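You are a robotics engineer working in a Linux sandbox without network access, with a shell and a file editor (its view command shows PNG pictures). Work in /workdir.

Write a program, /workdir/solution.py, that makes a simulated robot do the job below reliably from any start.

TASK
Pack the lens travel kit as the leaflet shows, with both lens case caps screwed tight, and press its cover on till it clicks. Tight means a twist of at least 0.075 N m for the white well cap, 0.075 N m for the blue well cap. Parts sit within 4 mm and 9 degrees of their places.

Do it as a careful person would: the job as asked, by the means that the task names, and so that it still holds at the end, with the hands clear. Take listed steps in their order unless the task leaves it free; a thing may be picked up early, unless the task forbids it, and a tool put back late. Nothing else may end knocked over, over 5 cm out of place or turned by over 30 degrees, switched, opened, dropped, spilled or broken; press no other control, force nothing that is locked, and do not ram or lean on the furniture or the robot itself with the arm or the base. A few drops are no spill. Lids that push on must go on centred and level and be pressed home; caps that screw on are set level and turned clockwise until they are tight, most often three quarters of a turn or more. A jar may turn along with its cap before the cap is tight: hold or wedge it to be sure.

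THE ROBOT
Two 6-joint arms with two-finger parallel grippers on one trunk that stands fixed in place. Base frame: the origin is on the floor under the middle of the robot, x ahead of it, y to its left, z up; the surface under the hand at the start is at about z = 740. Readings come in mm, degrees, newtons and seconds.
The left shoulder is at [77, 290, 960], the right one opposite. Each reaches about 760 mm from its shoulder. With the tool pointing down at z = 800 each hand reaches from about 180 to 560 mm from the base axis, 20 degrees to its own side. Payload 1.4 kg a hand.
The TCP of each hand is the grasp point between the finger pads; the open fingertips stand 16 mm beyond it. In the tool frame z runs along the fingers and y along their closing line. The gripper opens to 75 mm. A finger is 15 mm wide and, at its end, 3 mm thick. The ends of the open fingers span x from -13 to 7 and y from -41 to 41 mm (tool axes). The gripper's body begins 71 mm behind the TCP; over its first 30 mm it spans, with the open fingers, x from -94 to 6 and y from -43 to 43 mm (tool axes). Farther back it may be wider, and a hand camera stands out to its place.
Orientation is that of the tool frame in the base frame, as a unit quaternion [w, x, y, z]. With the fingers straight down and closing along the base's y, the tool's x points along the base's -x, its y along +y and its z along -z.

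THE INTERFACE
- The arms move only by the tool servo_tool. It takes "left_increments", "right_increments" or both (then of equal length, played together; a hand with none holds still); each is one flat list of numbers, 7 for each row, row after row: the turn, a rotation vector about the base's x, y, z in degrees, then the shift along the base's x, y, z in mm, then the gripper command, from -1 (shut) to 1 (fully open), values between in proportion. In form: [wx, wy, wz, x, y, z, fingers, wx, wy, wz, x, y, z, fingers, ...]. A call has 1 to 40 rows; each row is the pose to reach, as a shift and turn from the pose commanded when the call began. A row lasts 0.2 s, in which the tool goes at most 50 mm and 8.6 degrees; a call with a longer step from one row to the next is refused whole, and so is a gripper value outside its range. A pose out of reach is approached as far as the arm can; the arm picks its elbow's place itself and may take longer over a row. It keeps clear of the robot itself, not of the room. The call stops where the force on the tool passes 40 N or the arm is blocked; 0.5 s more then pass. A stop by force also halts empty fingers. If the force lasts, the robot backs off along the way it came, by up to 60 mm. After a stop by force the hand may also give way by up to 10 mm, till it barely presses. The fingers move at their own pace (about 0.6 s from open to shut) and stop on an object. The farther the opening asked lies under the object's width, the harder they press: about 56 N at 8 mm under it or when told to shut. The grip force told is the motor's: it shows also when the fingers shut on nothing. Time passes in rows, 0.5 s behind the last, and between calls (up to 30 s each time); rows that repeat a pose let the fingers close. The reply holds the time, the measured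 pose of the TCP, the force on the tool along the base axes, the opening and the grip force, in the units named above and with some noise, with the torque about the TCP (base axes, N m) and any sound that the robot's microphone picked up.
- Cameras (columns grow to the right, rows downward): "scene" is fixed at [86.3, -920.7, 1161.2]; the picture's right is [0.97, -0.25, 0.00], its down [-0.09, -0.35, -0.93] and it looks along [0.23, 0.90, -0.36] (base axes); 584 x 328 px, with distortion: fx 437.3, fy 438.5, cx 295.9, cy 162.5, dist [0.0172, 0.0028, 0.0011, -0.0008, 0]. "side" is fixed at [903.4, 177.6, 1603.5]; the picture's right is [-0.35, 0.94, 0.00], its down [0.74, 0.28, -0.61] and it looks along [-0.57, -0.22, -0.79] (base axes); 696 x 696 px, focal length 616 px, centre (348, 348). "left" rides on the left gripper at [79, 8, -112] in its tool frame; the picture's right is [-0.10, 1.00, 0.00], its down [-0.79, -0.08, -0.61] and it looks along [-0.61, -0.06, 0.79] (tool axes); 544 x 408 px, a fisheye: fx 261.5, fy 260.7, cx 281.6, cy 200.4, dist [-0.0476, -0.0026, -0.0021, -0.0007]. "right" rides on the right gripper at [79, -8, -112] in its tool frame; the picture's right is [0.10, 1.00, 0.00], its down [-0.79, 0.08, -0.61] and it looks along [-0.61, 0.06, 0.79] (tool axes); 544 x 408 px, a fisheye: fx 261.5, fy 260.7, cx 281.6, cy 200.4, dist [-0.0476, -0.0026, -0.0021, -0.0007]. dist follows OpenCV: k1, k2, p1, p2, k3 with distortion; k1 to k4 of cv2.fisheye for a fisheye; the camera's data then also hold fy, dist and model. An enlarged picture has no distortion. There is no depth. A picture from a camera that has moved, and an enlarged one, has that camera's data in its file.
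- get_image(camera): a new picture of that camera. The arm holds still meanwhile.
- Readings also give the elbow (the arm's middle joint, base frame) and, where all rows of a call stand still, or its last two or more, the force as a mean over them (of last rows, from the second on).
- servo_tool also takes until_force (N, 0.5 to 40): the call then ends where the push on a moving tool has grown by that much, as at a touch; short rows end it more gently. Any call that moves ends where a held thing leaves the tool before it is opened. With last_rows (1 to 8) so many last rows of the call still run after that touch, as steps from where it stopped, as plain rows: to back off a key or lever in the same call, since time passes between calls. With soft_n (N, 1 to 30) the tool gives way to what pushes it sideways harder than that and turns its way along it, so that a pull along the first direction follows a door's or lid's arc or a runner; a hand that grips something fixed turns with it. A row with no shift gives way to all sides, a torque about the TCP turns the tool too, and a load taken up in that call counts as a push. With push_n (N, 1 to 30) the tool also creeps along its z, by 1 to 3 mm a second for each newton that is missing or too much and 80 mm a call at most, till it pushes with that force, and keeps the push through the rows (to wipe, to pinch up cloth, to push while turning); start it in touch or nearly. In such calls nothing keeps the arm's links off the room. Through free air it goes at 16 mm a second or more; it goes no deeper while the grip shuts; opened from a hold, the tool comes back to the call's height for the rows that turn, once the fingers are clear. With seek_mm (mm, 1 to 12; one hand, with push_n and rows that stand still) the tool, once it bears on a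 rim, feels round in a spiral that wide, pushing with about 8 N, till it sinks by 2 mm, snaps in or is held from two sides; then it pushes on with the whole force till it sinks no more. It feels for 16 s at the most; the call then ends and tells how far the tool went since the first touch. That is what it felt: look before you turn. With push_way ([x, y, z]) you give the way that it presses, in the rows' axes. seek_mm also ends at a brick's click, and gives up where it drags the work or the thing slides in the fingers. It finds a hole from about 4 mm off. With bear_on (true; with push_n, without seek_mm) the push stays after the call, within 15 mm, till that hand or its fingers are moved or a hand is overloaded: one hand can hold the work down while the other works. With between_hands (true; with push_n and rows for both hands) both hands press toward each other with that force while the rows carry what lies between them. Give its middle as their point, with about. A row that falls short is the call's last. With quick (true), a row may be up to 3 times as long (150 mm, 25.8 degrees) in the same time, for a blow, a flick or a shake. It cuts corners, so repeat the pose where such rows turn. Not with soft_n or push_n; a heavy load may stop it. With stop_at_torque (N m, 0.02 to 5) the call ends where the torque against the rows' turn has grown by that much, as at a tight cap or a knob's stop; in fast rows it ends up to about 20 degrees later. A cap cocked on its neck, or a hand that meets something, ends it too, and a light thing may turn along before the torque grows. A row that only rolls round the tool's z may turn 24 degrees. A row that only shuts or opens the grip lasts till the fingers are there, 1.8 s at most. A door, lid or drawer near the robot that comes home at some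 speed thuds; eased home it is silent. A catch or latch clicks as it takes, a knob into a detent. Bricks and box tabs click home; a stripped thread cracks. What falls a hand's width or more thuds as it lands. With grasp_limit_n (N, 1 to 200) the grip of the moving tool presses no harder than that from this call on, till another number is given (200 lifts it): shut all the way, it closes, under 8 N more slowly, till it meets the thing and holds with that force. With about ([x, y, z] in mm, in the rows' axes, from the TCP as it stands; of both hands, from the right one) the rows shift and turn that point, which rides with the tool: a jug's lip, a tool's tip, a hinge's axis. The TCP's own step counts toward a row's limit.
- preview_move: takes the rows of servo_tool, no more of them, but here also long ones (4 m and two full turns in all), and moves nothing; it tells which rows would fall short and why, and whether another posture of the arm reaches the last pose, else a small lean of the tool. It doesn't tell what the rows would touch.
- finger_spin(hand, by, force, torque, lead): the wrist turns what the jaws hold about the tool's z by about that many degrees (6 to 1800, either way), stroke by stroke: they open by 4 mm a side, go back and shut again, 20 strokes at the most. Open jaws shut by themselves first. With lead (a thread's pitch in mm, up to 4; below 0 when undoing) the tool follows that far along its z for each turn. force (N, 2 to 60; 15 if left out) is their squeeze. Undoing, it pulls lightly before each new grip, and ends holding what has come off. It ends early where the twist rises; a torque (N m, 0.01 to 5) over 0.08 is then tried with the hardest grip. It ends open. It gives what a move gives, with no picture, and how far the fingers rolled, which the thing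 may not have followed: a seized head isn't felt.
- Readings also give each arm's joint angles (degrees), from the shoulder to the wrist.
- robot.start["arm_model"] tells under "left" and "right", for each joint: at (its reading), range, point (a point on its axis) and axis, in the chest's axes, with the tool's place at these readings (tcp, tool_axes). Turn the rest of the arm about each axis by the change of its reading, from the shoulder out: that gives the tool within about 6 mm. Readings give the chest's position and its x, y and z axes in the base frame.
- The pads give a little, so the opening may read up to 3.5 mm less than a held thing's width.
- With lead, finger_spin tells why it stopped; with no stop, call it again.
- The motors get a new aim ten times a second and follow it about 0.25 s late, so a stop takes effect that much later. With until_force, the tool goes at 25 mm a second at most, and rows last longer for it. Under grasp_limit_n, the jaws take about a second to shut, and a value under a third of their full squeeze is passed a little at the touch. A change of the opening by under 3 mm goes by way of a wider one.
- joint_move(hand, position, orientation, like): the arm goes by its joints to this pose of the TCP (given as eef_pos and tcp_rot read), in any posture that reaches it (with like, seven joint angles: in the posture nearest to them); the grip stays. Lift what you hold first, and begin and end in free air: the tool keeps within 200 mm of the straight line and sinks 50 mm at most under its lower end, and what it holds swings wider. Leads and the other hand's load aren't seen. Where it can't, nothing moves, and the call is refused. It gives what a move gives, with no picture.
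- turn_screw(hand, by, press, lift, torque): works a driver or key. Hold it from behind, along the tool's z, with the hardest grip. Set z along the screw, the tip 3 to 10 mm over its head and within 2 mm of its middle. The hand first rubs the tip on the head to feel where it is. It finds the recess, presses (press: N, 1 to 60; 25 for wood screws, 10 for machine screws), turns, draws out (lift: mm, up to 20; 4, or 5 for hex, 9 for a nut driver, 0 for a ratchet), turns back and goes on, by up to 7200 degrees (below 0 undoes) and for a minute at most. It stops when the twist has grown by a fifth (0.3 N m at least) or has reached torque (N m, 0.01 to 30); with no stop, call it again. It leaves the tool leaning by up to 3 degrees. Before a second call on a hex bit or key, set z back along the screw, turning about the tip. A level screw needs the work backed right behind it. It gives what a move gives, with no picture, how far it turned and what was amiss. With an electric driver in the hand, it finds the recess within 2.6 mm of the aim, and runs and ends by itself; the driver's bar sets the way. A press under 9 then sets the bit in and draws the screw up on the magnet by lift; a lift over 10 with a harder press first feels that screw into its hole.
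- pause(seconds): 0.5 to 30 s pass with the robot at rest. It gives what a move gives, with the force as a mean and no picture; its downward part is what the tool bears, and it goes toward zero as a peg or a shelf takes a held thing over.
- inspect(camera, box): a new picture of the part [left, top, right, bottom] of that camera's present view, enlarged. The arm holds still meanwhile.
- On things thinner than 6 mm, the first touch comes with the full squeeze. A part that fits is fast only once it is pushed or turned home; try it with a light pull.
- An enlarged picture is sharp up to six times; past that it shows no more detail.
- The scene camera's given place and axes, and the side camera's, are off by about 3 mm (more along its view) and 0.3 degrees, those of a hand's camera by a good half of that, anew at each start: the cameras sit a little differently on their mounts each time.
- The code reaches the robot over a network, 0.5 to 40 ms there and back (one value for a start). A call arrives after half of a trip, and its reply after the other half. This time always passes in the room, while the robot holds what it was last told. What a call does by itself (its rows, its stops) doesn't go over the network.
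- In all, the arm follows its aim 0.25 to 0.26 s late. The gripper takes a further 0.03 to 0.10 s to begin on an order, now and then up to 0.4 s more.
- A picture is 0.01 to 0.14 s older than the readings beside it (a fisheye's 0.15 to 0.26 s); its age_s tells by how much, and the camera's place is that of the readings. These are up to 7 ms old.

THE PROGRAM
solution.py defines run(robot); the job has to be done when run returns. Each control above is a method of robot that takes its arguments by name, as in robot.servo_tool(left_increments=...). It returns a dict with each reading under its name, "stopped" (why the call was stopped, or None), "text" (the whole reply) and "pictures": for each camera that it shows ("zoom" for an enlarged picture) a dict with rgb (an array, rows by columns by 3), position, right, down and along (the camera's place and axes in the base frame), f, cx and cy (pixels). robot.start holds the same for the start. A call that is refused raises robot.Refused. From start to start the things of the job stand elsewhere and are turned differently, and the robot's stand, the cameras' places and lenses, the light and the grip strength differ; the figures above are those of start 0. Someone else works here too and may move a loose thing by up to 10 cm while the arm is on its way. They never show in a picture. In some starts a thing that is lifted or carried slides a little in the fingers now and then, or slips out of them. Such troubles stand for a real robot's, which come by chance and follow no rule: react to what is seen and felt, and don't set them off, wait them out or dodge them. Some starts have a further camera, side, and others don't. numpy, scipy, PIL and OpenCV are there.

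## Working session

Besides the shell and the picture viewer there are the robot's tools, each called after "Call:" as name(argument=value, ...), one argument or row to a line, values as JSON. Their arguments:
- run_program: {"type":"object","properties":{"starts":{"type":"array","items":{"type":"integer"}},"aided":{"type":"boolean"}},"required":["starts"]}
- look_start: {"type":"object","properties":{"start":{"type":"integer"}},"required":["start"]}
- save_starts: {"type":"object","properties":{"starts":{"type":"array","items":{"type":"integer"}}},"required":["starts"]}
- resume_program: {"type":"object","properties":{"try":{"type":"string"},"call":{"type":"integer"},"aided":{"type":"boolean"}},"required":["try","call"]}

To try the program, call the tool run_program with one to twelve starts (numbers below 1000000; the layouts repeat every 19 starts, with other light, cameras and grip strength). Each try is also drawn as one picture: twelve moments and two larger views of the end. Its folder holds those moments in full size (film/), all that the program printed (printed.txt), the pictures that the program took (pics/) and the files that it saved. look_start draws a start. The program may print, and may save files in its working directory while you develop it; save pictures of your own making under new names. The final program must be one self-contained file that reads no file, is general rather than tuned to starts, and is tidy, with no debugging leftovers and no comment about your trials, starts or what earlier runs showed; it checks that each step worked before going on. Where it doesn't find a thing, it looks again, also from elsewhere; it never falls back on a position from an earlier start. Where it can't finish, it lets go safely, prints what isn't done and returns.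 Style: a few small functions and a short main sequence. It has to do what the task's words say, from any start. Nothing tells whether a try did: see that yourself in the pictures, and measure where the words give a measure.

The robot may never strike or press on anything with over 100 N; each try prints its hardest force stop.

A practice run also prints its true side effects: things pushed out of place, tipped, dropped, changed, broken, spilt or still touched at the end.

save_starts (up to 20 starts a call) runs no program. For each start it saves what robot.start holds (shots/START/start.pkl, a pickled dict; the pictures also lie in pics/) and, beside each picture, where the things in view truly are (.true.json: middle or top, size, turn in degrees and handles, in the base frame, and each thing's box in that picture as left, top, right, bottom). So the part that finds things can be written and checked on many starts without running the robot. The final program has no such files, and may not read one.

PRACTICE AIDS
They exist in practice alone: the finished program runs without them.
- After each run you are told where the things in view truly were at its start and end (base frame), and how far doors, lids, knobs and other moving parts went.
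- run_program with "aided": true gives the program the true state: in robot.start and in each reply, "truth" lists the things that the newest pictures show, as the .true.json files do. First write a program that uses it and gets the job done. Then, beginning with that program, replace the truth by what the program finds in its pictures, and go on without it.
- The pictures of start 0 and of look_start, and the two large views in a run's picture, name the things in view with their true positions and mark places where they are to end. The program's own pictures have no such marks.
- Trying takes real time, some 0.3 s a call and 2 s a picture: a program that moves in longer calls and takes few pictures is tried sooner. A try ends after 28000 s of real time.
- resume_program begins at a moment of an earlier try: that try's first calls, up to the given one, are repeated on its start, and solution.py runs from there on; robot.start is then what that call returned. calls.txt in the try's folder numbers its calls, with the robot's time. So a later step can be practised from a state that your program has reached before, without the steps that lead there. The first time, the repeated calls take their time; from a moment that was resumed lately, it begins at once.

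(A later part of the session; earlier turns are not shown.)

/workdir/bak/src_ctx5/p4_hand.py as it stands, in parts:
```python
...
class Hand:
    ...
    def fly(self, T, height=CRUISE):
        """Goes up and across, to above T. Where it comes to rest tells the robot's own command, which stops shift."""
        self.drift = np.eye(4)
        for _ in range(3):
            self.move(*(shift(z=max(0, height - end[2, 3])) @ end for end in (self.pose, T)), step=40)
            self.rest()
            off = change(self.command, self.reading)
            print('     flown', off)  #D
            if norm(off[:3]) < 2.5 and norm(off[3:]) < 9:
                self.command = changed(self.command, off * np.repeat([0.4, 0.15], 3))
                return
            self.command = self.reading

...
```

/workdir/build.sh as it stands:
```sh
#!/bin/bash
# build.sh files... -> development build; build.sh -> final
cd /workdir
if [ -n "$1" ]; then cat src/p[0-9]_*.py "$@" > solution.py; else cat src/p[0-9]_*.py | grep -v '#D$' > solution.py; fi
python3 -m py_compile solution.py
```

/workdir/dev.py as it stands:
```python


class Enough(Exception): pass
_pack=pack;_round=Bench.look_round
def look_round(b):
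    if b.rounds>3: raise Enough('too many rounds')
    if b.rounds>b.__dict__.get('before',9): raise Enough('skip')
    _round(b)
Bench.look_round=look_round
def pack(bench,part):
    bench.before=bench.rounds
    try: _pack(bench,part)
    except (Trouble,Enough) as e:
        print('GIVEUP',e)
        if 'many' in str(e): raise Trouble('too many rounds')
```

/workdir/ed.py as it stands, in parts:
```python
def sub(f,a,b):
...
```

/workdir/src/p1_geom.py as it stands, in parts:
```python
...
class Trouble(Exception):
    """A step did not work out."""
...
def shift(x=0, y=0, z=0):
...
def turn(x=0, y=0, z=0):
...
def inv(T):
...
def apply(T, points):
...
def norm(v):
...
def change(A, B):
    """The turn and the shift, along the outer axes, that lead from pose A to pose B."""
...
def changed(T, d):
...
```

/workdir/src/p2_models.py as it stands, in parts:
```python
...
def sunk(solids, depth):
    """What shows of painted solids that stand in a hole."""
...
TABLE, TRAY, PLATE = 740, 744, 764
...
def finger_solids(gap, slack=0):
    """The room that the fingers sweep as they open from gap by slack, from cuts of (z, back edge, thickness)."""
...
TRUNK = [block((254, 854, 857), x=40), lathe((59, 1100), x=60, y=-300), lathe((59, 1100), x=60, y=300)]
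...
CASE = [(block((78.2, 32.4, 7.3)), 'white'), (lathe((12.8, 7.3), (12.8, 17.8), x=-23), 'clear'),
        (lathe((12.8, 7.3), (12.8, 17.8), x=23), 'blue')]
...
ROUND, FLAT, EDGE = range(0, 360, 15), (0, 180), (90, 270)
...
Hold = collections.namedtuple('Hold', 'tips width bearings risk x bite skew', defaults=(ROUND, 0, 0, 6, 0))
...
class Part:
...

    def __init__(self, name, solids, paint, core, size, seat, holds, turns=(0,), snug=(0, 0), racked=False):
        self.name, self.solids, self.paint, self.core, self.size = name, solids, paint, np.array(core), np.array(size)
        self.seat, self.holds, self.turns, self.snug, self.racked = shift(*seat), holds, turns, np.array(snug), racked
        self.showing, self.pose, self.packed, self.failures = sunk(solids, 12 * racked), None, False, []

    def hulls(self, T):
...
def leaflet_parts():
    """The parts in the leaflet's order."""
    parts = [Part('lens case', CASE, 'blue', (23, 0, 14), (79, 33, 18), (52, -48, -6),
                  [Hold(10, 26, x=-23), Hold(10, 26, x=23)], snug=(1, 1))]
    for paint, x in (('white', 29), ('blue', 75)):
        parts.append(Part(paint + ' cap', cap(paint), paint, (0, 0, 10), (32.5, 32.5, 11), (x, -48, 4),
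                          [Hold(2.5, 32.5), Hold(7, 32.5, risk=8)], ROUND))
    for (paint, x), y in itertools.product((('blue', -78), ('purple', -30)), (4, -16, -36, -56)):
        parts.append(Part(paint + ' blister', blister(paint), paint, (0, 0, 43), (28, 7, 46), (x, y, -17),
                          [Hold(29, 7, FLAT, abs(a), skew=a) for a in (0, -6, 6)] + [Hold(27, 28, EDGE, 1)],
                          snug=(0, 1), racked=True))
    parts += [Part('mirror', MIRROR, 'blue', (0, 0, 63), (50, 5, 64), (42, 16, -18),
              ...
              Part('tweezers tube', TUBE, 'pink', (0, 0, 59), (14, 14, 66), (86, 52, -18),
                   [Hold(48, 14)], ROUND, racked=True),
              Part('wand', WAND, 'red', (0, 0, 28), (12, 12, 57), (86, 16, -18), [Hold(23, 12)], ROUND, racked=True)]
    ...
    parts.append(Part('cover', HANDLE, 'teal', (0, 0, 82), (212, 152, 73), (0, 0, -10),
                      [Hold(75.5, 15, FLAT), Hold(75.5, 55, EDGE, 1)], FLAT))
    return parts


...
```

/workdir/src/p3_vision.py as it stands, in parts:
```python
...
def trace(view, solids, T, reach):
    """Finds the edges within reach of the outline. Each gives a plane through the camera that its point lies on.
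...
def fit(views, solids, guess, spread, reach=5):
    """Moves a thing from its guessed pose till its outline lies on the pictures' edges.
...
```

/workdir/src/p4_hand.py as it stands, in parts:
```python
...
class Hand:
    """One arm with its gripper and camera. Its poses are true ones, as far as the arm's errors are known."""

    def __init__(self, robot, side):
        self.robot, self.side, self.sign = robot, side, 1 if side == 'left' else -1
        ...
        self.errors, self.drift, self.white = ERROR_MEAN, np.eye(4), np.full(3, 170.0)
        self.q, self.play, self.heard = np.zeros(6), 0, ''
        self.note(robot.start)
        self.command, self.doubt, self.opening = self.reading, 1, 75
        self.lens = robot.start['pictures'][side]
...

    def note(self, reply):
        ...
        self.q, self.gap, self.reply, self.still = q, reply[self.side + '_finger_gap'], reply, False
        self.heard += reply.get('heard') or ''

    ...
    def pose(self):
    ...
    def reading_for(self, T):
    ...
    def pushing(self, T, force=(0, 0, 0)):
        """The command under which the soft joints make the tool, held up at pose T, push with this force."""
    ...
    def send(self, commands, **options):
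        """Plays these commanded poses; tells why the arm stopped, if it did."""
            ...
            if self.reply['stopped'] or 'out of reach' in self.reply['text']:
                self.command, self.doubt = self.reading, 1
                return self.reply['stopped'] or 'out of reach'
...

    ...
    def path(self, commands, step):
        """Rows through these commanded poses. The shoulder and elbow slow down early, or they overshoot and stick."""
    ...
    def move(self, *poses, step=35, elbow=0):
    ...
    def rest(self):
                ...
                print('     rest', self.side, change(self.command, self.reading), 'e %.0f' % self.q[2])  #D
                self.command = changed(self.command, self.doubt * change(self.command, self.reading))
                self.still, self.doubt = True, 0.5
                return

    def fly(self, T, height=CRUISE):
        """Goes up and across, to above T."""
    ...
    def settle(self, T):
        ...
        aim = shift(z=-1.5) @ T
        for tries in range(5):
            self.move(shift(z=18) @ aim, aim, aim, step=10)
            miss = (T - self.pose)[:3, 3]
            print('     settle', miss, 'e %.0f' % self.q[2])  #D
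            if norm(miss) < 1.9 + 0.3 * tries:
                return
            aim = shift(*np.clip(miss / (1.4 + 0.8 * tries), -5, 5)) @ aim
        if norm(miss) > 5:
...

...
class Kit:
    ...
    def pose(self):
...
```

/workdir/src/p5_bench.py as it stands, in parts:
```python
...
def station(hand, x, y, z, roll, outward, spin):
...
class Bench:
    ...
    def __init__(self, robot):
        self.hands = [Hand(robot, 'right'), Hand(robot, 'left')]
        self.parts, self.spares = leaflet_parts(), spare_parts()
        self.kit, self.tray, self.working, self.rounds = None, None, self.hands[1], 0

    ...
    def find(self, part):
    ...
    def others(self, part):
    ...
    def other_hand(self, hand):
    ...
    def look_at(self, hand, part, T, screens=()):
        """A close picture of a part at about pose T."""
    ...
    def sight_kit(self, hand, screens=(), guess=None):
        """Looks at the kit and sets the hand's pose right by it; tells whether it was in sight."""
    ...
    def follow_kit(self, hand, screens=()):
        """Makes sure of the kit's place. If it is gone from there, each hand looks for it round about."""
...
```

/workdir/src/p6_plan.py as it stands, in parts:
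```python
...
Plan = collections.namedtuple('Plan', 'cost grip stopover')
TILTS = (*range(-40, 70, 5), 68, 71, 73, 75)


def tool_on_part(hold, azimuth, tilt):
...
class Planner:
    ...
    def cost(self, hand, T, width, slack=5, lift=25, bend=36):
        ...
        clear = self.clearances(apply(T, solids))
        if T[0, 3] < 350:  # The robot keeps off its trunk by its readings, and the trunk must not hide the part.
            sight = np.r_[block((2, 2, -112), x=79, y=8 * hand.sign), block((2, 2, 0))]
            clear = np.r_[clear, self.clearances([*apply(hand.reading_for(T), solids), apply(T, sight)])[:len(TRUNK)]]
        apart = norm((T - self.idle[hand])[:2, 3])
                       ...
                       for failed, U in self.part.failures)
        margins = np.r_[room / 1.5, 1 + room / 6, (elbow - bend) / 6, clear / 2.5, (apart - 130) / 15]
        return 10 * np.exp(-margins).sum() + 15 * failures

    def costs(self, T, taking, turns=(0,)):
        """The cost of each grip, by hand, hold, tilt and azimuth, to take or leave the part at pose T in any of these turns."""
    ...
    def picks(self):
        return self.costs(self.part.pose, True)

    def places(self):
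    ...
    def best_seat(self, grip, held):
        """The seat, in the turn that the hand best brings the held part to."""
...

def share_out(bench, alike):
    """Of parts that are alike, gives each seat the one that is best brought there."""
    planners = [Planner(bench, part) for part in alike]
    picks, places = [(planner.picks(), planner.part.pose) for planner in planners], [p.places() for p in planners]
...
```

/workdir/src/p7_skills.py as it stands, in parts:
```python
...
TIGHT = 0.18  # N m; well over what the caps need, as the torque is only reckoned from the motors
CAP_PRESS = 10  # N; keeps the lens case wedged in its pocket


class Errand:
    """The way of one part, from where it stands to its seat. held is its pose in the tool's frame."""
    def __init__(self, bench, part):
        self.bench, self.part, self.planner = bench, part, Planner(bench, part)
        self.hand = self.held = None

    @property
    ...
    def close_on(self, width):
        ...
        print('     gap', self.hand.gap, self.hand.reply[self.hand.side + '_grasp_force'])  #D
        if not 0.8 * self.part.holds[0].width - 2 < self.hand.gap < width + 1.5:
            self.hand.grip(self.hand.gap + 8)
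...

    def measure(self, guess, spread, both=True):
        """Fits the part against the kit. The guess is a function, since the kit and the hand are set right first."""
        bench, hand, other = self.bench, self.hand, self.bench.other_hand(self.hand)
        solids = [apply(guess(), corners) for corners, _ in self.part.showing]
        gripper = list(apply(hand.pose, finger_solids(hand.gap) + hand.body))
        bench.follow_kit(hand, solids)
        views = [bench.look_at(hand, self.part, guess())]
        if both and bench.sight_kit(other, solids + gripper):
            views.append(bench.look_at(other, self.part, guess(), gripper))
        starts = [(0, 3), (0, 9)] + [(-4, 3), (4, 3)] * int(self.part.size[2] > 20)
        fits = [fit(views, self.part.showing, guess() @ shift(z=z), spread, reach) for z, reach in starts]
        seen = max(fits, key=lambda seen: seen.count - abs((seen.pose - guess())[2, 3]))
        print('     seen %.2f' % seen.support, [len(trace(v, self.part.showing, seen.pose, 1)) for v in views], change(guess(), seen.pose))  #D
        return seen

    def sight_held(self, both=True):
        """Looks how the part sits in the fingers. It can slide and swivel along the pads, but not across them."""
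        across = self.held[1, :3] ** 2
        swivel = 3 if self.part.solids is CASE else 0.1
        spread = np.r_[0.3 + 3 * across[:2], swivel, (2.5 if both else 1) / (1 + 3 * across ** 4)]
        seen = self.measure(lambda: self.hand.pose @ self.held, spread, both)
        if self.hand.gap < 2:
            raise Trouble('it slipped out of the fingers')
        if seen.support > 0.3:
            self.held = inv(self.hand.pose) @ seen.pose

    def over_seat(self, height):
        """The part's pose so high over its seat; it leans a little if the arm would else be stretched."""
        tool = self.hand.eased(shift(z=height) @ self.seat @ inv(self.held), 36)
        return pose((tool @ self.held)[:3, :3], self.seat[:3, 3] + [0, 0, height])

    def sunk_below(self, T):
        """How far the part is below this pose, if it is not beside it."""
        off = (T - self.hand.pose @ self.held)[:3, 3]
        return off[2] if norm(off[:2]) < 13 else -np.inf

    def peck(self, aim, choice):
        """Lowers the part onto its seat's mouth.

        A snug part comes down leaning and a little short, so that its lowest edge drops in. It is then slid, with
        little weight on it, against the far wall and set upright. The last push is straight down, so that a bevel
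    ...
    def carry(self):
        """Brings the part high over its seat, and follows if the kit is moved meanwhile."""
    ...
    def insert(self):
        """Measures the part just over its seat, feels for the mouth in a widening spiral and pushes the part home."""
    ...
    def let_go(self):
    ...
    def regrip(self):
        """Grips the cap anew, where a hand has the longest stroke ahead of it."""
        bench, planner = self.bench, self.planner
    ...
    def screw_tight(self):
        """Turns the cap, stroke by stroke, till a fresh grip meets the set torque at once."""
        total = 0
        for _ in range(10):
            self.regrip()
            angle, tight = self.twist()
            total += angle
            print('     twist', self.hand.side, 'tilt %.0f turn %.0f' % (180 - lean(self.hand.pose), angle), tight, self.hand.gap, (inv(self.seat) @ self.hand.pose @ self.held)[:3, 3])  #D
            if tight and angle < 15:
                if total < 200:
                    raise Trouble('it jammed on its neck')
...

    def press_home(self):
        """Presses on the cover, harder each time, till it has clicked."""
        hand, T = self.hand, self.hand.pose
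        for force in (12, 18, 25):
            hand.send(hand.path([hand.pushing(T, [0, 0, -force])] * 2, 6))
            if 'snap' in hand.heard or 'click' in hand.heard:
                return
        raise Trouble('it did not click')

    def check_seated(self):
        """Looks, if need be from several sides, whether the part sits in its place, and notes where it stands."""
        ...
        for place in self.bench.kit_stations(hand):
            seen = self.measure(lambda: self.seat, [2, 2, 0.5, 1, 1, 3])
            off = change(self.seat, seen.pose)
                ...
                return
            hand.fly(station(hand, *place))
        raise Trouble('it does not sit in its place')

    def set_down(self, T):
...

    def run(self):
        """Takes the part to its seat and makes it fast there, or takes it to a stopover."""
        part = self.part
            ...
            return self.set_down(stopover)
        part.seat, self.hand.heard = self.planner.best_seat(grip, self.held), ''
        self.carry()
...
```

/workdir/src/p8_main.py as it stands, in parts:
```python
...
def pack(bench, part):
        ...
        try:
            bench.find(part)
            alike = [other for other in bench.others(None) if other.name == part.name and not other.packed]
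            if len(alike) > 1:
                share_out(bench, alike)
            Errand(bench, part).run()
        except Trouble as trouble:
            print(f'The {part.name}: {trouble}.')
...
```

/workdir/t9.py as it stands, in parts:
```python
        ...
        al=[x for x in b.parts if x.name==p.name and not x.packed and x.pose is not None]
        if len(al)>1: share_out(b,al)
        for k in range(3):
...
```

```bash
cd /workdir && cat > q.py <<'EOF'
from ed import sub
# widths and gap check
sub(2,"[Hold(75.5, 15, FLAT), Hold(75.5, 55, EDGE, 1)], FLAT))","[Hold(75.5, 16.5, FLAT), Hold(75.5, 56.5, EDGE, 1)], FLAT, fastening='click'))")
sub(2,"[Hold(2.5, 32.5), Hold(7, 32.5, risk=8)], ROUND))","[Hold(2.5, 32), Hold(7, 32, risk=6)], ROUND, fastening='thread'))")
sub(2,"[Hold(48, 14)], ROUND, racked=True)","[Hold(48, 14)], ROUND, snug=(0, 1), racked=True)")
sub(2,'''    def __init__(self, name, solids, paint, core, size, seat, holds, turns=(0,), snug=(0, 0), racked=False):
        self.name, self.solids, self.paint, self.core, self.size = name, solids, paint, np.array(core), np.array(size)
        self.seat, self.holds, self.turns, self.snug, self.racked = shift(*seat), holds, turns, np.array(snug), racked
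        self.showing, self.pose, self.packed, self.failures = sunk(solids, 12 * racked), None, False, []
''','''    def __init__(self, name, solids, paint, core, size, seat, holds, turns=(0,), snug=(0, 0), racked=False,
                 fastening=None):
        self.name, self.solids, self.paint, self.core, self.size = name, solids, paint, np.array(core), np.array(size)
        self.seat, self.holds, self.turns, self.snug, self.racked = shift(*seat), holds, turns, np.array(snug), racked
        self.fastening, self.showing, self.pose, self.failures = fastening, sunk(solids, 12 * racked), None, []
        self.inserted = self.packed = False
''')
sub(7,"if not 0.8 * self.part.holds[0].width - 2 < self.hand.gap < width + 1.5:","if not self.part.holds[0].width - 3.5 < self.hand.gap < width + 0.5:")
# planner
sub(6,"hand.reading_for(T), solids), apply(T, sight)])[:len(TRUNK)]]","command, solids), apply(T, sight)])[:len(TRUNK)]]")
sub(6,'''        if T[0, 3] < 350:  # The robot keeps off its trunk by its readings, and the trunk must not hide the part.
''','''        if T[0, 3] < 350:  # The robot keeps its commands off the trunk, and the trunk must not hide the part.
            command = hand.pushing(T, [0, 0, -CAP_PRESS * self.part.inserted])
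''')
sub(6,"clear / 2.5, (apart","np.minimum(clear, clear / 2.5), (apart")
sub(7,"""CAP_PRESS = 10  # N; keeps the lens case wedged in its pocket
""","")
sub(6,"""71, 73, 75)
""","""71, 73, 75)
CAP_PRESS = 10  # N; keeps the lens case wedged in its pocket while a cap is turned
""")
sub(6,'''        return self.costs(self.part.pose, True)
''','''        """The costs where the part stands. If it seems to stand a little too high, so do the things about it."""
        return self.costs(shift(z=np.clip(TRAY - self.part.pose[2, 3], -3, 0)) @ self.part.pose, True)
''')
# rest, settle
sub(4,'''                self.command = changed(self.command, self.doubt * change(self.command, self.reading))
                self.still, self.doubt = True, 0.5
''','''                off = change(self.command, self.reading)
                self.command = changed(self.command, off if self.stopped else off / max(2, norm(off[3:]) / 4))
                self.still, self.stopped = True, False
''')
sub(4,"self.command, self.doubt, self.opening = self.reading, 1, 75","self.command, self.stopped, self.opening = self.reading, True, 75")
sub(4,"self.command, self.doubt = self.reading, 1","self.command, self.stopped = self.reading, True")
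sub(4,"""        for tries in range(5):
            self.move(shift(z=18)""","""        for tries in range(7):
            self.move(shift(z=18)""")
sub(4,"np.clip(miss / (1.4 + 0.8 * tries), -5, 5)","np.clip(miss * max(0.7 - 0.15 * tries, 0.4), -5, 5)")
sub(4,"1.9 + 0.3 * tries","1.9 + 0.2 * tries")
# measuring
s=open('src/p7_skills.py').read()
a=s.index("    def measure(self");b=s.index("    def over_seat(self")
s=s[:a]+'''    def measure(self, guess, spread, both=True):
        """Fits the part against the kit, and gives the pictures too.

        The guess is a function, since the kit and the hand are set right first.
        """
        bench, hand, other = self.bench, self.hand, self.bench.other_hand(self.hand)
        solids = [apply(guess(), corners) for corners, _ in self.part.showing]
        gripper = list(apply(hand.pose, finger_solids(hand.gap) + hand.body))
        bench.follow_kit(hand, solids)
        views = [bench.look_at(hand, self.part, guess())]
        if both and bench.sight_kit(other, solids + gripper):
            views.append(bench.look_at(other, self.part, guess(), gripper))
        starts = [(0, 3), (0, 9)] + [(-4, 3), (4, 3)] * int(self.part.size[2] > 20)
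        fits = [fit(views, self.part.showing, guess() @ shift(z=z), spread, reach) for z, reach in starts]
        seen = max(fits, key=lambda seen: seen.count - abs((seen.pose - guess())[2, 3]))
        print('     seen %.2f' % seen.support, [len(trace(v, self.part.showing, seen.pose, 1)) for v in views], change(guess(), seen.pose))  #D
        return seen, views

    def slid(self, views):
        """The best fit of the part if it has slid or swung a good way in the fingers."""
        pads, swings = self.hand.pose @ shift(z=10), ((0, 0), (-10, 0), (10, 0), (0, -14), (0, 14))
        guesses = [shift(z=-z) @ pads @ turn(*swing) @ shift(z=-10) @ self.held for swing in swings for z in (0, 7, 14)]
        return max((fit(views, self.part.showing, T, [6, 6, 3, 3, 3, 4], 6) for T in guesses), key=lambda f: f.count)

    def sight_held(self, both=True):
        """Looks how the part sits in the fingers. It shifts and swivels along the pads more easily than across them."""
        across = self.held[1, :3] ** 2
        turns = [3, 3, 3] if self.part.solids is CASE else [*(0.3 + across[:2] * min(3, self.part.size[2] / 15)), 0.1]
        spread = np.r_[turns, (2.5 if both else 1) / (1 + 3 * across ** 4)]
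        seen, views = self.measure(lambda: self.hand.pose @ self.held, spread, both)
        if self.hand.gap < 2:
            raise Trouble('it slipped out of the fingers')
        slid = self.slid(views) if len(views) > 1 else seen
        if slid.count > 1.25 * seen.count and slid.support > max(0.7, seen.support + 0.15):
            print('NOTE slid %.2f' % slid.support, change(self.hand.pose @ self.held, slid.pose).round())  #D
            seen = slid
        if seen.support > 0.4:
            self.held = inv(self.hand.pose) @ seen.pose

'''+s[b:]
open('src/p7_skills.py','w').write(s)
sub(7,"seen = self.measure(lambda: self.seat,","seen, _ = self.measure(lambda: self.seat,")
sub(7,"""        self.hand = self.held = None
""","""        self.hand, self.held, self.turned = None, None, 0
""")
sub(7,"""        total = 0
""","")
sub(7,"total += angle","self.turned += angle")
sub(7,"if total < 200","if self.turned < 200")
sub(7,'''        """Grips the cap anew, where a hand has the longest stroke ahead of it."""''','''        """Grips the part anew in its seat, where a hand has the longest clockwise stroke ahead of it."""''')
sub(7,'''        hand, T = self.hand, self.hand.pose
        for force in (12, 18, 25):
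            hand.send(hand.path([hand.pushing(T, [0, 0, -force])] * 2, 6))
            if 'snap' in hand.heard or 'click' in hand.heard:
                return
''','''        if self.hand.opening:
            self.regrip()
        hand, T = self.hand, self.hand.pose
        for force in (12, 18, 25):
            hand.send(hand.path([hand.pushing(T, [0, 0, -force])] * 2, 6))
            if self.clicked():
                return
''')
sub(7,'''    def press_home(self):
''','''    def clicked(self):
        """Whether the part was heard to snap on, and has not popped off since."""
        heard = ' '.join(self.bench.sounds).split('pop')[-1]
        return 'snap' in heard or 'click' in heard

    def press_home(self):
''')
sub(7,"""            hand.fly(station(hand, *place))
        raise Trouble('it does not sit""","""            hand.fly(station(hand, *place))
        part.inserted = part.fastening is not None
        raise Trouble('it does not sit""")
sub(7,'''    def run(self):
        """Takes the part to its seat and makes it fast there, or takes it to a stopover."""''','''    def deliver(self):
        """Takes the part into its seat, or to a stopover."""''')
s=open('src/p7_skills.py').read()
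a=s.index("        part.seat, self.hand.heard")
s=s[:a]+'''        part.seat = self.planner.best_seat(grip, self.held)
        self.bench.sounds.clear()
        self.carry()
        self.insert()
        part.inserted = True

    def finish(self):
        """Makes the inserted part fast, lets go of it and checks it."""
        if self.part.fastening == 'thread':
            self.screw_tight()
        if self.part.fastening == 'click':
            self.press_home()
        self.let_go()
        if self.part.fastening == 'click' and not self.clicked():
            raise Trouble('it popped off again')
        self.check_seated()
'''
open('src/p7_skills.py','w').write(s)
sub(4,"def __init__(self, robot, side):","def __init__(self, robot, side, sounds):")
sub(4,"self.q, self.play, self.heard = np.zeros(6), 0, ''","self.q, self.play, self.sounds = np.zeros(6), 0, sounds")
sub(4,"self.heard += reply.get('heard') or ''","self.sounds.append(reply.get('heard') or '')")
sub(5,"""        self.hands = [Hand(robot, 'right'), Hand(robot, 'left')]
""","""        self.sounds = []
        self.hands = [Hand(robot, side, self.sounds) for side in ('right', 'left')]
""")
sub(8,"""            bench.find(part)
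            alike = [other for other in bench.others(None) if other.name == part.name and not other.packed]
            if len(alike) > 1:
                share_out(bench, alike)
            Errand(bench, part).run()
""","""            if not part.inserted:
                bench.find(part)
                share_out(bench, part.name)
                errand = Errand(bench, part)
                errand.deliver()
            if part.inserted:
                errand.finish()
""")
sub(6,'''def share_out(bench, alike):
    """Of parts that are alike, gives each seat the one that is best brought there."""
''','''def share_out(bench, name):
    """Of the loose parts of this name, gives each seat the one that is best brought there."""
    alike = [part for part in bench.others(None) if part.name == name and not part.packed]
    if len(alike) < 2:
        return
''')
EOF
python3 q.py; ./build.sh dev.py rec.py
export OMP_NUM_THREADS=1; (timeout 570 python3 smoke.py 14 > tmp/o1.txt 2>&1; timeout 450 python3 t9.py 0 2 3 4 5 6 7 >> tmp/o1.txt 2>&1) & timeout 570 python3 -u t9.py 8 9 11 13 14 15 16 17 18; wait; cat tmp/o1.txt
```

```text
8; t68
9; blue bli c25 l w7 t45 z44 e113/48 ; blue bli c20 l w28 t35 z43 e146/45 ; wipes c53 r w33 t60 z52 e14/131 HOP [ 451. -303.]; cleaner  c12 r w19 t60 z64 e48/117 ; t87
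11; t69
13; lens cas c13 r w26 t25 z27 e62/14 HOP [ 467. -403.]; blue bli c30 r w7 t50 z43 e67/39 ; cover c15 l w16 t35 z92 e36/63 ; t50
14; blue cap c20 r w32 t30 z24 e112/105 ; blue bli c15 l w28 t5 z43 e138/130 ; t65
15; t59
16; t66
17; saline b c60 r w19 t68 z72 e14/81 HOP [ 636. -256.]; t54
18; blue bli c17 l w7 t20 z46 e118/44 ; blue bli c129 l w7 t20 z46 e124/37 ; t48
14 | calls 786 pics 287 t 839 cpu 126 | twist left tilt 3 turn 182 False 31 [-14.22  -2.49 -17. | twist left tilt 1 turn 95 True 31 [ -2.63   3.31 -17.7 | twist left tilt 4 turn -0 True 31 [-16.36   9.8  -17.99 | twist right tilt 5 turn 180 False 31 [ 14.71  20.72 -24 | twist right tilt 2 turn 97 True 31 [  3.57   8.04 -24.3 | twist right tilt 3 turn 0 True 31 [ 11.66   4.85 -24.29 | The kit is packed and its cover has clicked on.
0; t50
2; t43
3; t56
4; blue cap c15 r w32 t40 z18 e50/70 ; wipes c10 r w12 t55 z53 e46/99 ; t47
5; t56
6; wand c1416384477859073109973523597136756736 l w12 t65 z35 e36/142 ; t68
7; t61
```

```bash
cd /workdir && sed -i 's/share_out(b,al)/share_out(b,p.name)/' t9.py; export OMP_NUM_THREADS=1; timeout 570 python3 t9.py 9 13 > tmp/o1.txt 2>&1 & timeout 570 python3 -u t9.py 18; cat > q.py <<'EOF'
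from t9 import *
b=bench(6)
for p in b.parts:
    if p.pose is not None and p.pose[1,3]<0: print(p.name,p.pose[:3,3].round())
EOF
cd /workdir; python3 q.py; wait; cat tmp/o1.txt
```

```text
18; t59
lens case [439. -71. 739.]
white cap [247. -81. 740.]
blue cap [ 653. -216.  741.]
mirror [ 455. -158.  745.]
wipes [ 291. -296.  744.]
tweezers tube [ 454. -238.  746.]
solution bottle [ 420. -309.  743.]
saline bottle [ 530. -187.  745.]
cleaner bottle [ 571. -401.  744.]
drops bottle [ 310. -359.  740.]
9; blue bli c15 l w28 t30 z43 e141/43 ; wipes c53 r w33 t60 z52 e14/131 HOP [ 451. -303.]; cleaner  c12 r w19 t60 z64 e48/117 ; t87
13; lens cas c13 r w26 t25 z27 e62/14 HOP [ 467. -403.]; cover c15 l w16 t35 z92 e36/63 ; t47
```

```bash
cd /workdir && mkdir -p bak/src_035 && cp src/* bak/src_035/ && ./build.sh dev.py rec.py && df -h /workdir | tail -1
```

```text
/dev/vda        252G   14G   68G  17% /
```

Call:
run_program(
  starts=[52,58,60,61,66,68,70,71,72,74,75,77],
  aided=true,
)

```text
start 52: the program ran to its end; ended at 1222 s after 814 calls; force stops 0; side effects: none; picture: runs/035_start52/film.png
truly, at the start (base frame, mm): travel kit base middle [317.0, 102.0, 752.0], turned -68.0 degrees; blue lens blister middle [299.0, 479.0, 769.0], turned -86.0 degrees; purple lens blister middle [302.0, 435.0, 769.0], turned -86.0 degrees; purple lens blister middle [304.0, 391.0, 769.0], turned -86.0 degrees; blue lens blister middle [310.0, 303.0, 769.0], turned -86.0 degrees; purple lens blister middle [247.0, 475.0, 769.0], turned -86.0 degrees; blue lens blister middle [250.0, 431.0, 769.0], turned -86.0 degrees; blue lens blister middle [255.0, 344.0, 769.0], turned -86.0 degrees; purple lens blister middle [258.0, 300.0, 769.0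], turned -86.0 degrees; sealed solution bottle middle [518.0, -359.0, 775.0], turned 18.0 degrees; sealed saline bottle middle [473.0, 35.0, 775.0], turned -32.0 degrees; sealed cleaner bottle middle [313.0, -220.0, 779.0], turned 113.0 degrees; sealed drops bottle middle [480.0, -70.0, 774.0], turned -13.0 degrees; tweezers tube middle [415.0, -183.0, 779.0], turned -90.0 degrees; lens wand middle [415.0, -248.0, 774.0], turned -90.0 degrees; pocket mirror middle [415.0, -103.0, 778.0], turned -90.0 degrees
truly, at the end (base frame, mm): travel kit base middle [316.0, 101.0, 752.0], turned -67.0 degrees; blue lens blister middle [289.0, 175.0, 770.0], turned -67.0 degrees; purple lens blister middle [290.0, 123.0, 770.0], turned -67.0 degrees; purple lens blister middle [271.0, 115.0, 770.0], turned -67.0 degrees; blue lens blister middle [271.0, 167.0, 770.0], turned -67.0 degrees; purple lens blister middle [253.0, 107.0, 770.0], turned -67.0 degrees; blue lens blister middle [253.0, 159.0, 770.0], turned -67.0 degrees; blue lens blister middle [235.0, 151.0, 770.0], turned -67.0 degrees; purple lens blister middle [308.0, 130.0, 770.0], turned -67.0 degrees; sealed solution bottle middle [330.0, 192.0, 781.0], turned 161.0 degrees; sealed saline bottle middle [347.0, 150.0, 781.0], turned -144.0 degrees; sealed cleaner bottle middle [365.0, 109.0, 781.0], turned 45.0 degrees; sealed drops bottle middle [380.0, 72.0, 776.0], turned -20.0 degrees; tweezers tube middle [398.0, 42.0, 779.0], turned -97.0 degrees; lens wand middle [365.0, 29.0, 774.0], turned -173.0 degrees; pocket mirror middle [347.0, 68.0, 778.0], turned -67.0 degrees

























































































































































































































































































































































































































































































































































































































































































































































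













































































































































































































































































































































































































































































































































































































































































































































































































































































































































































































































































































































































































































































































































































































































































































































































































































































































































































































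calls 814 real 2394 cpu 217

start 58: the program ran to its end; ended at 1137 s after 791 calls; force stops 0; side effects: none; picture: runs/035_start58/film.png
truly, at the start (base frame, mm): travel kit base middle [412.0, -75.0, 752.0], turned -99.0 degrees; blue lens blister middle [295.0, 288.0, 769.0], turned -86.0 degrees; purple lens blister middle [298.0, 245.0, 769.0], turned -86.0 degrees; purple lens blister middle [302.0, 201.0, 769.0], turned -86.0 degrees; blue lens blister middle [308.0, 113.0, 769.0], turned -86.0 degrees; purple lens blister middle [243.0, 285.0, 769.0], turned -86.0 degrees; blue lens blister middle [246.0, 241.0, 769.0], turned -86.0 degrees; blue lens blister middle [253.0, 153.0, 769.0], turned -86.0 degrees; purple lens blister middle [256.0, 109.0, 769.0], turned -86.0 degrees; sealed solution bottle middle [659.0, -378.0, 775.0], turned 111.0 degrees; sealed saline bottle middle [281.0, -201.0, 775.0], turned -108.0 degrees; sealed cleaner bottle middle [444.0, -224.0, 775.0], turned -88.0 degrees; sealed drops bottle middle [502.0, -461.0, 774.0], turned -81.0 degrees; tweezers tube middle [415.0, -383.0, 779.0], turned -90.0 degrees; lens wand middle [415.0, -448.0, 774.0], turned -90.0 degrees; pocket mirror middle [415.0, -303.0, 778.0], turned -90.0 degrees
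truly, at the end (base frame, mm): travel kit base middle [405.0, -73.0, 752.0], turned -99.0 degrees; blue lens blister middle [421.0, 4.0, 770.0], turned -99.0 degrees; purple lens blister middle [413.0, -43.0, 770.0], turned -99.0 degrees; purple lens blister middle [394.0, -40.0, 770.0], turned -99.0 degrees; blue lens blister middle [402.0, 7.0, 770.0], turned -99.0 degrees; purple lens blister middle [354.0, -35.0, 770.0], turned -99.0 degrees; blue lens blister middle [382.0, 10.0, 770.0], turned -99.0 degrees; blue lens blister middle [362.0, 13.0, 770.0], turned -99.0 degrees; purple lens blister middle [374.0, -37.0, 770.0], turned -99.0 degrees; sealed solution bottle middle [465.0, -2.0, 781.0], turned 177.0 degrees; sealed saline bottle middle [457.0, -48.0, 781.0], turned 152.0 degrees; sealed cleaner bottle middle [451.0, -92.0, 781.0], turned -82.0 degrees; sealed drops bottle middle [444.0, -131.0, 776.0], turned -164.0 degrees; tweezers tube middle [443.0, -165.0, 779.0], turned 83.0 degrees; lens wand middle [409.0, -160.0, 774.0], turned -79.0 degrees; pocket mirror middle [414.0, -116.0, 778.0], turned -98.0 degrees




























































































































































































































































































































































































































































































































































































































































































































































































































































































































































































































































































































































































































































































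










































































































































































































































































































































































































































































































































































































































































































































































































































































































































































































































































































































































































































































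calls 791 real 2231 cpu 174

start 60: the program ran to its end; ended at 1159 s after 786 calls; force stops 0; side effects: none; picture: runs/035_start60/film.png
truly, at the start (base frame, mm): travel kit base middle [404.0, -36.0, 752.0], turned -93.0 degrees; blue lens blister middle [362.0, 315.0, 769.0], turned -90.0 degrees; purple lens blister middle [361.0, 271.0, 769.0], turned -90.0 degrees; purple lens blister middle [361.0, 227.0, 769.0], turned -90.0 degrees; blue lens blister middle [361.0, 139.0, 769.0], turned -90.0 degrees; purple lens blister middle [310.0, 315.0, 769.0], turned -90.0 degrees; blue lens blister middle [309.0, 271.0, 769.0], turned -90.0 degrees; blue lens blister middle [309.0, 183.0, 769.0], turned -90.0 degrees; purple lens blister middle [309.0, 139.0, 769.0], turned -90.0 degrees; sealed solution bottle middle [320.0, -487.0, 775.0], turned -58.0 degrees; sealed saline bottle middle [240.0, -156.0, 775.0], turned 7.0 degrees; sealed cleaner bottle middle [480.0, -459.0, 775.0], turned -87.0 degrees; sealed drops bottle middle [548.0, -15.0, 770.0], turned 19.0 degrees; tweezers tube middle [465.0, -333.0, 779.0], turned -90.0 degrees; lens wand middle [465.0, -398.0, 774.0], turned -90.0 degrees; pocket mirror middle [465.0, -253.0, 778.0], turned -90.0 degrees
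truly, at the end (base frame, mm): travel kit base middle [397.0, -35.0, 752.0], turned -93.0 degrees; blue lens blister middle [346.0, 46.0, 770.0], turned -94.0 degrees; purple lens blister middle [403.0, -5.0, 770.0], turned -94.0 degrees; purple lens blister middle [343.0, -2.0, 770.0], turned -93.0 degrees; blue lens blister middle [386.0, 44.0, 770.0], turned -93.0 degrees; purple lens blister middle [383.0, -4.0, 770.0], turned -93.0 degrees; blue lens blister middle [366.0, 45.0, 770.0], turned -93.0 degrees; blue lens blister middle [406.0, 43.0, 770.0], turned -93.0 degrees; purple lens blister middle [363.0, -3.0, 770.0], turned -94.0 degrees; sealed solution bottle middle [450.0, 40.0, 781.0], turned -61.0 degrees; sealed saline bottle middle [447.0, -5.0, 781.0], turned -101.0 degrees; sealed cleaner bottle middle [445.0, -50.0, 781.0], turned -45.0 degrees; sealed drops bottle middle [442.0, -89.0, 776.0], turned 76.0 degrees; tweezers tube middle [444.0, -124.0, 779.0], turned 132.0 degrees; lens wand middle [408.0, -122.0, 774.0], turned 132.0 degrees; pocket mirror middle [413.0, -77.0, 778.0], turned -93.0 degrees

































































































































































































































































































































































































































































































































































































































































































































































































































































































































































































































































































































































































































































































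





































































































































































































































































































































































































































































































































































































































































































































































































































































































































































































































































































































































































































































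calls 786 real 2346 cpu 189

start 61: the program ran to its end; ended at 1239 s after 818 calls; force stops 0; side effects: none; picture: runs/035_start61/film.png
truly, at the start (base frame, mm): travel kit base middle [428.0, 110.0, 752.0], turned 23.0 degrees; blue lens blister middle [395.0, 452.0, 769.0], turned -87.0 degrees; purple lens blister middle [397.0, 408.0, 769.0], turned -87.0 degrees; purple lens blister middle [400.0, 364.0, 769.0], turned -87.0 degrees; blue lens blister middle [404.0, 276.0, 769.0], turned -87.0 degrees; purple lens blister middle [343.0, 449.0, 769.0], turned -87.0 degrees; blue lens blister middle [345.0, 405.0, 769.0], turned -87.0 degrees; blue lens blister middle [350.0, 318.0, 769.0], turned -87.0 degrees; purple lens blister middle [352.0, 274.0, 769.0], turned -87.0 degrees; sealed solution bottle middle [404.0, -55.0, 775.0], turned 56.0 degrees; sealed saline bottle middle [605.0, -175.0, 779.0], turned -105.0 degrees; sealed cleaner bottle middle [391.0, -304.0, 779.0], turned -38.0 degrees; sealed drops bottle middle [517.0, -360.0, 770.0], turned 97.0 degrees; tweezers tube middle [515.0, -233.0, 779.0], turned -90.0 degrees; lens wand middle [515.0, -298.0, 774.0], turned -90.0 degrees; pocket mirror middle [515.0, -153.0, 778.0], turned -90.0 degrees
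truly, at the end (base frame, mm): travel kit base middle [429.0, 102.0, 752.0], turned 24.0 degrees; blue lens blister middle [380.0, 20.0, 770.0], turned 24.0 degrees; purple lens blister middle [416.0, 58.0, 770.0], turned 24.0 degrees; purple lens blister middle [424.0, 39.0, 770.0], turned 24.0 degrees; blue lens blister middle [364.0, 56.0, 770.0], turned 23.0 degrees; purple lens blister middle [399.0, 94.0, 770.0], turned 24.0 degrees; blue lens blister middle [372.0, 38.0, 770.0], turned 24.0 degrees; blue lens blister middle [356.0, 75.0, 770.0], turned 24.0 degrees; purple lens blister middle [408.0, 76.0, 770.0], turned 24.0 degrees; sealed solution bottle middle [338.0, 115.0, 781.0], turned 34.0 degrees; sealed saline bottle middle [379.0, 134.0, 781.0], turned -51.0 degrees; sealed cleaner bottle middle [421.0, 152.0, 781.0], turned -60.0 degrees; sealed drops bottle middle [457.0, 168.0, 776.0], turned 90.0 degrees; tweezers tube middle [486.0, 185.0, 779.0], turned -97.0 degrees; lens wand middle [501.0, 153.0, 774.0], turned -97.0 degrees; pocket mirror middle [460.0, 134.0, 778.0], turned 24.0 degrees













































































































































































































































































































































































































































































































































































































































































































































































































































































































































































































































































































































































































































































































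

























































































































































































































































































































































































































































































































































































































































































































































































































































































































































































































































































































































































































































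calls 818 real 2377 cpu 175

start 66: the program ran to its end; ended at 1385 s after 861 calls; force stops 0; side effects: none; picture: runs/035_start66/film.png
truly, at the start (base frame, mm): travel kit base middle [473.0, -55.0, 752.0], turned -169.0 degrees; blue lens blister middle [400.0, 304.0, 769.0], turned -92.0 degrees; purple lens blister middle [398.0, 260.0, 769.0], turned -92.0 degrees; purple lens blister middle [397.0, 216.0, 769.0], turned -92.0 degrees; blue lens blister middle [394.0, 128.0, 769.0], turned -92.0 degrees; purple lens blister middle [348.0, 306.0, 769.0], turned -92.0 degrees; blue lens blister middle [347.0, 262.0, 769.0], turned -92.0 degrees; blue lens blister middle [343.0, 174.0, 769.0], turned -92.0 degrees; purple lens blister middle [342.0, 130.0, 769.0], turned -92.0 degrees; sealed solution bottle middle [594.0, -522.0, 775.0], turned 53.0 degrees; sealed saline bottle middle [312.0, -20.0, 775.0], turned 87.0 degrees; sealed cleaner bottle middle [738.0, -477.0, 775.0], turned 109.0 degrees; sealed drops bottle middle [488.0, -203.0, 770.0], turned 101.0 degrees; tweezers tube middle [515.0, -383.0, 779.0], turned -90.0 degrees; lens wand middle [515.0, -448.0, 774.0], turned -90.0 degrees; pocket mirror middle [515.0, -303.0, 778.0], turned -90.0 degrees
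truly, at the end (base frame, mm): travel kit base middle [474.0, -54.0, 752.0], turned -168.0 degrees; blue lens blister middle [547.0, -23.0, 770.0], turned -169.0 degrees; purple lens blister middle [496.0, -13.0, 770.0], turned -168.0 degrees; purple lens blister middle [492.0, 7.0, 770.0], turned -169.0 degrees; blue lens blister middle [551.0, -43.0, 770.0], turned -168.0 degrees; purple lens blister middle [500.0, -32.0, 770.0], turned -168.0 degrees; blue lens blister middle [543.0, -3.0, 770.0], turned -168.0 degrees; blue lens blister middle [539.0, 17.0, 770.0], turned -168.0 degrees; purple lens blister middle [503.0, -52.0, 770.0], turned -169.0 degrees; sealed solution bottle middle [560.0, -85.0, 781.0], turned 110.0 degrees; sealed saline bottle middle [516.0, -95.0, 781.0], turned -22.0 degrees; sealed cleaner bottle middle [472.0, -103.0, 781.0], turned -165.0 degrees; sealed drops bottle middle [432.0, -112.0, 776.0], turned 112.0 degrees; tweezers tube middle [400.0, -122.0, 779.0], turned -35.0 degrees; lens wand middle [392.0, -87.0, 774.0], turned 177.0 degrees; pocket mirror middle [436.0, -78.0, 778.0], turned -169.0 degrees















































































































































































































































































































































































































































































































































































































































































































































































































































































































































































































































































































































































































































































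























































































































































































































































































































































































































































































































































































































































































































































































































































































































































































































































































































































































































































































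calls 861 real 2645 cpu 346

start 68: the program ran to its end; ended at 1278 s after 811 calls; force stops 0; side effects: none; picture: runs/035_start68/film.png
truly, at the start (base frame, mm): travel kit base middle [388.0, 41.0, 752.0], turned 103.0 degrees; blue lens blister middle [307.0, 426.0, 769.0], turned -89.0 degrees; purple lens blister middle [308.0, 382.0, 769.0], turned -89.0 degrees; purple lens blister middle [309.0, 338.0, 769.0], turned -89.0 degrees; blue lens blister middle [311.0, 250.0, 769.0], turned -89.0 degrees; purple lens blister middle [255.0, 425.0, 769.0], turned -89.0 degrees; blue lens blister middle [256.0, 381.0, 769.0], turned -89.0 degrees; blue lens blister middle [258.0, 293.0, 769.0], turned -89.0 degrees; purple lens blister middle [259.0, 249.0, 769.0], turned -89.0 degrees; sealed solution bottle middle [623.0, -217.0, 775.0], turned -49.0 degrees; sealed saline bottle middle [464.0, -408.0, 775.0], turned -164.0 degrees; sealed cleaner bottle middle [329.0, -131.0, 779.0], turned 26.0 degrees; sealed drops bottle middle [313.0, -286.0, 774.0], turned 44.0 degrees; tweezers tube middle [415.0, -233.0, 779.0], turned -90.0 degrees; lens wand middle [415.0, -298.0, 774.0], turned -90.0 degrees; pocket mirror middle [415.0, -153.0, 778.0], turned -90.0 degrees
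truly, at the end (base frame, mm): travel kit base middle [383.0, 40.0, 752.0], turned 103.0 degrees; blue lens blister middle [416.0, -32.0, 770.0], turned 103.0 degrees; purple lens blister middle [405.0, 15.0, 770.0], turned 103.0 degrees; purple lens blister middle [424.0, 19.0, 770.0], turned 103.0 degrees; blue lens blister middle [436.0, -27.0, 770.0], turned 103.0 degrees; purple lens blister middle [385.0, 10.0, 770.0], turned 103.0 degrees; blue lens blister middle [396.0, -36.0, 770.0], turned 103.0 degrees; blue lens blister middle [455.0, -24.0, 770.0], turned 103.0 degrees; purple lens blister middle [444.0, 24.0, 770.0], turned 103.0 degrees; sealed solution bottle middle [354.0, -46.0, 781.0], turned 39.0 degrees; sealed saline bottle middle [343.0, -3.0, 781.0], turned 149.0 degrees; sealed cleaner bottle middle [333.0, 41.0, 781.0], turned 39.0 degrees; sealed drops bottle middle [324.0, 80.0, 776.0], turned -123.0 degrees; tweezers tube middle [313.0, 112.0, 779.0], turned 132.0 degrees; lens wand middle [348.0, 120.0, 774.0], turned -2.0 degrees; pocket mirror middle [358.0, 77.0, 778.0], turned 102.0 degrees




































































































































































































































































































































































































































































































































































































































































































































































































































































































































































































































































































































































































































































































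


































































































































































































































































































































































































































































































































































































































































































































































































































































































































































































































































































































































































































































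calls 811 real 2494 cpu 198

start 70: the program ran to its end; ended at 1357 s after 904 calls; force stops 0; side effects: none; picture: runs/035_start70/film.png
truly, at the start (base frame, mm): travel kit base middle [540.0, -18.0, 752.0], turned 168.0 degrees; blue lens blister middle [463.0, 335.0, 769.0], turned -90.0 degrees; purple lens blister middle [463.0, 291.0, 769.0], turned -90.0 degrees; purple lens blister middle [463.0, 247.0, 769.0], turned -90.0 degrees; blue lens blister middle [463.0, 159.0, 769.0], turned -90.0 degrees; purple lens blister middle [411.0, 335.0, 769.0], turned -90.0 degrees; blue lens blister middle [411.0, 291.0, 769.0], turned -90.0 degrees; blue lens blister middle [411.0, 203.0, 769.0], turned -90.0 degrees; purple lens blister middle [411.0, 159.0, 769.0], turned -90.0 degrees; sealed solution bottle middle [601.0, -318.0, 779.0], turned 38.0 degrees; sealed saline bottle middle [422.0, -341.0, 779.0], turned -55.0 degrees; sealed cleaner bottle middle [727.0, -350.0, 775.0], turned 53.0 degrees; sealed drops bottle middle [430.0, -154.0, 770.0], turned -66.0 degrees; tweezers tube middle [538.0, -351.0, 779.0], turned -88.0 degrees; lens wand middle [540.0, -416.0, 774.0], turned -88.0 degrees; pocket mirror middle [535.0, -271.0, 778.0], turned -88.0 degrees
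truly, at the end (base frame, mm): travel kit base middle [538.0, -22.0, 752.0], turned 167.0 degrees; blue lens blister middle [627.0, 16.0, 770.0], turned 167.0 degrees; purple lens blister middle [571.0, -13.0, 770.0], turned 167.0 degrees; purple lens blister middle [580.0, 26.0, 770.0], turned 167.0 degrees; blue lens blister middle [618.0, -23.0, 770.0], turned 167.0 degrees; purple lens blister middle [576.0, 7.0, 770.0], turned 167.0 degrees; blue lens blister middle [622.0, -4.0, 770.0], turned 167.0 degrees; blue lens blister middle [613.0, -43.0, 770.0], turned 167.0 degrees; purple lens blister middle [567.0, -32.0, 770.0], turned 167.0 degrees; sealed solution bottle middle [603.0, -86.0, 781.0], turned 56.0 degrees; sealed saline bottle middle [559.0, -76.0, 781.0], turned 37.0 degrees; sealed cleaner bottle middle [515.0, -66.0, 781.0], turned 131.0 degrees; sealed drops bottle middle [476.0, -57.0, 776.0], turned -169.0 degrees; tweezers tube middle [442.0, -54.0, 779.0], turned -42.0 degrees; lens wand middle [450.0, -18.0, 774.0], turned -40.0 degrees; pocket mirror middle [494.0, -28.0, 778.0], turned 167.0 degrees































































































































































































































































































































































































































































































































































































































































































































































































































































































































































































































































































































































































































































































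







































































































































































































































































































































































































































































































































































































































































































































































































































































































































































































































































































































































































































































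calls 904 real 2603 cpu 196

start 71: the program ran to its end; ended at 1231 s after 813 calls; force stops 0; side effects: none; picture: runs/035_start71/film.png
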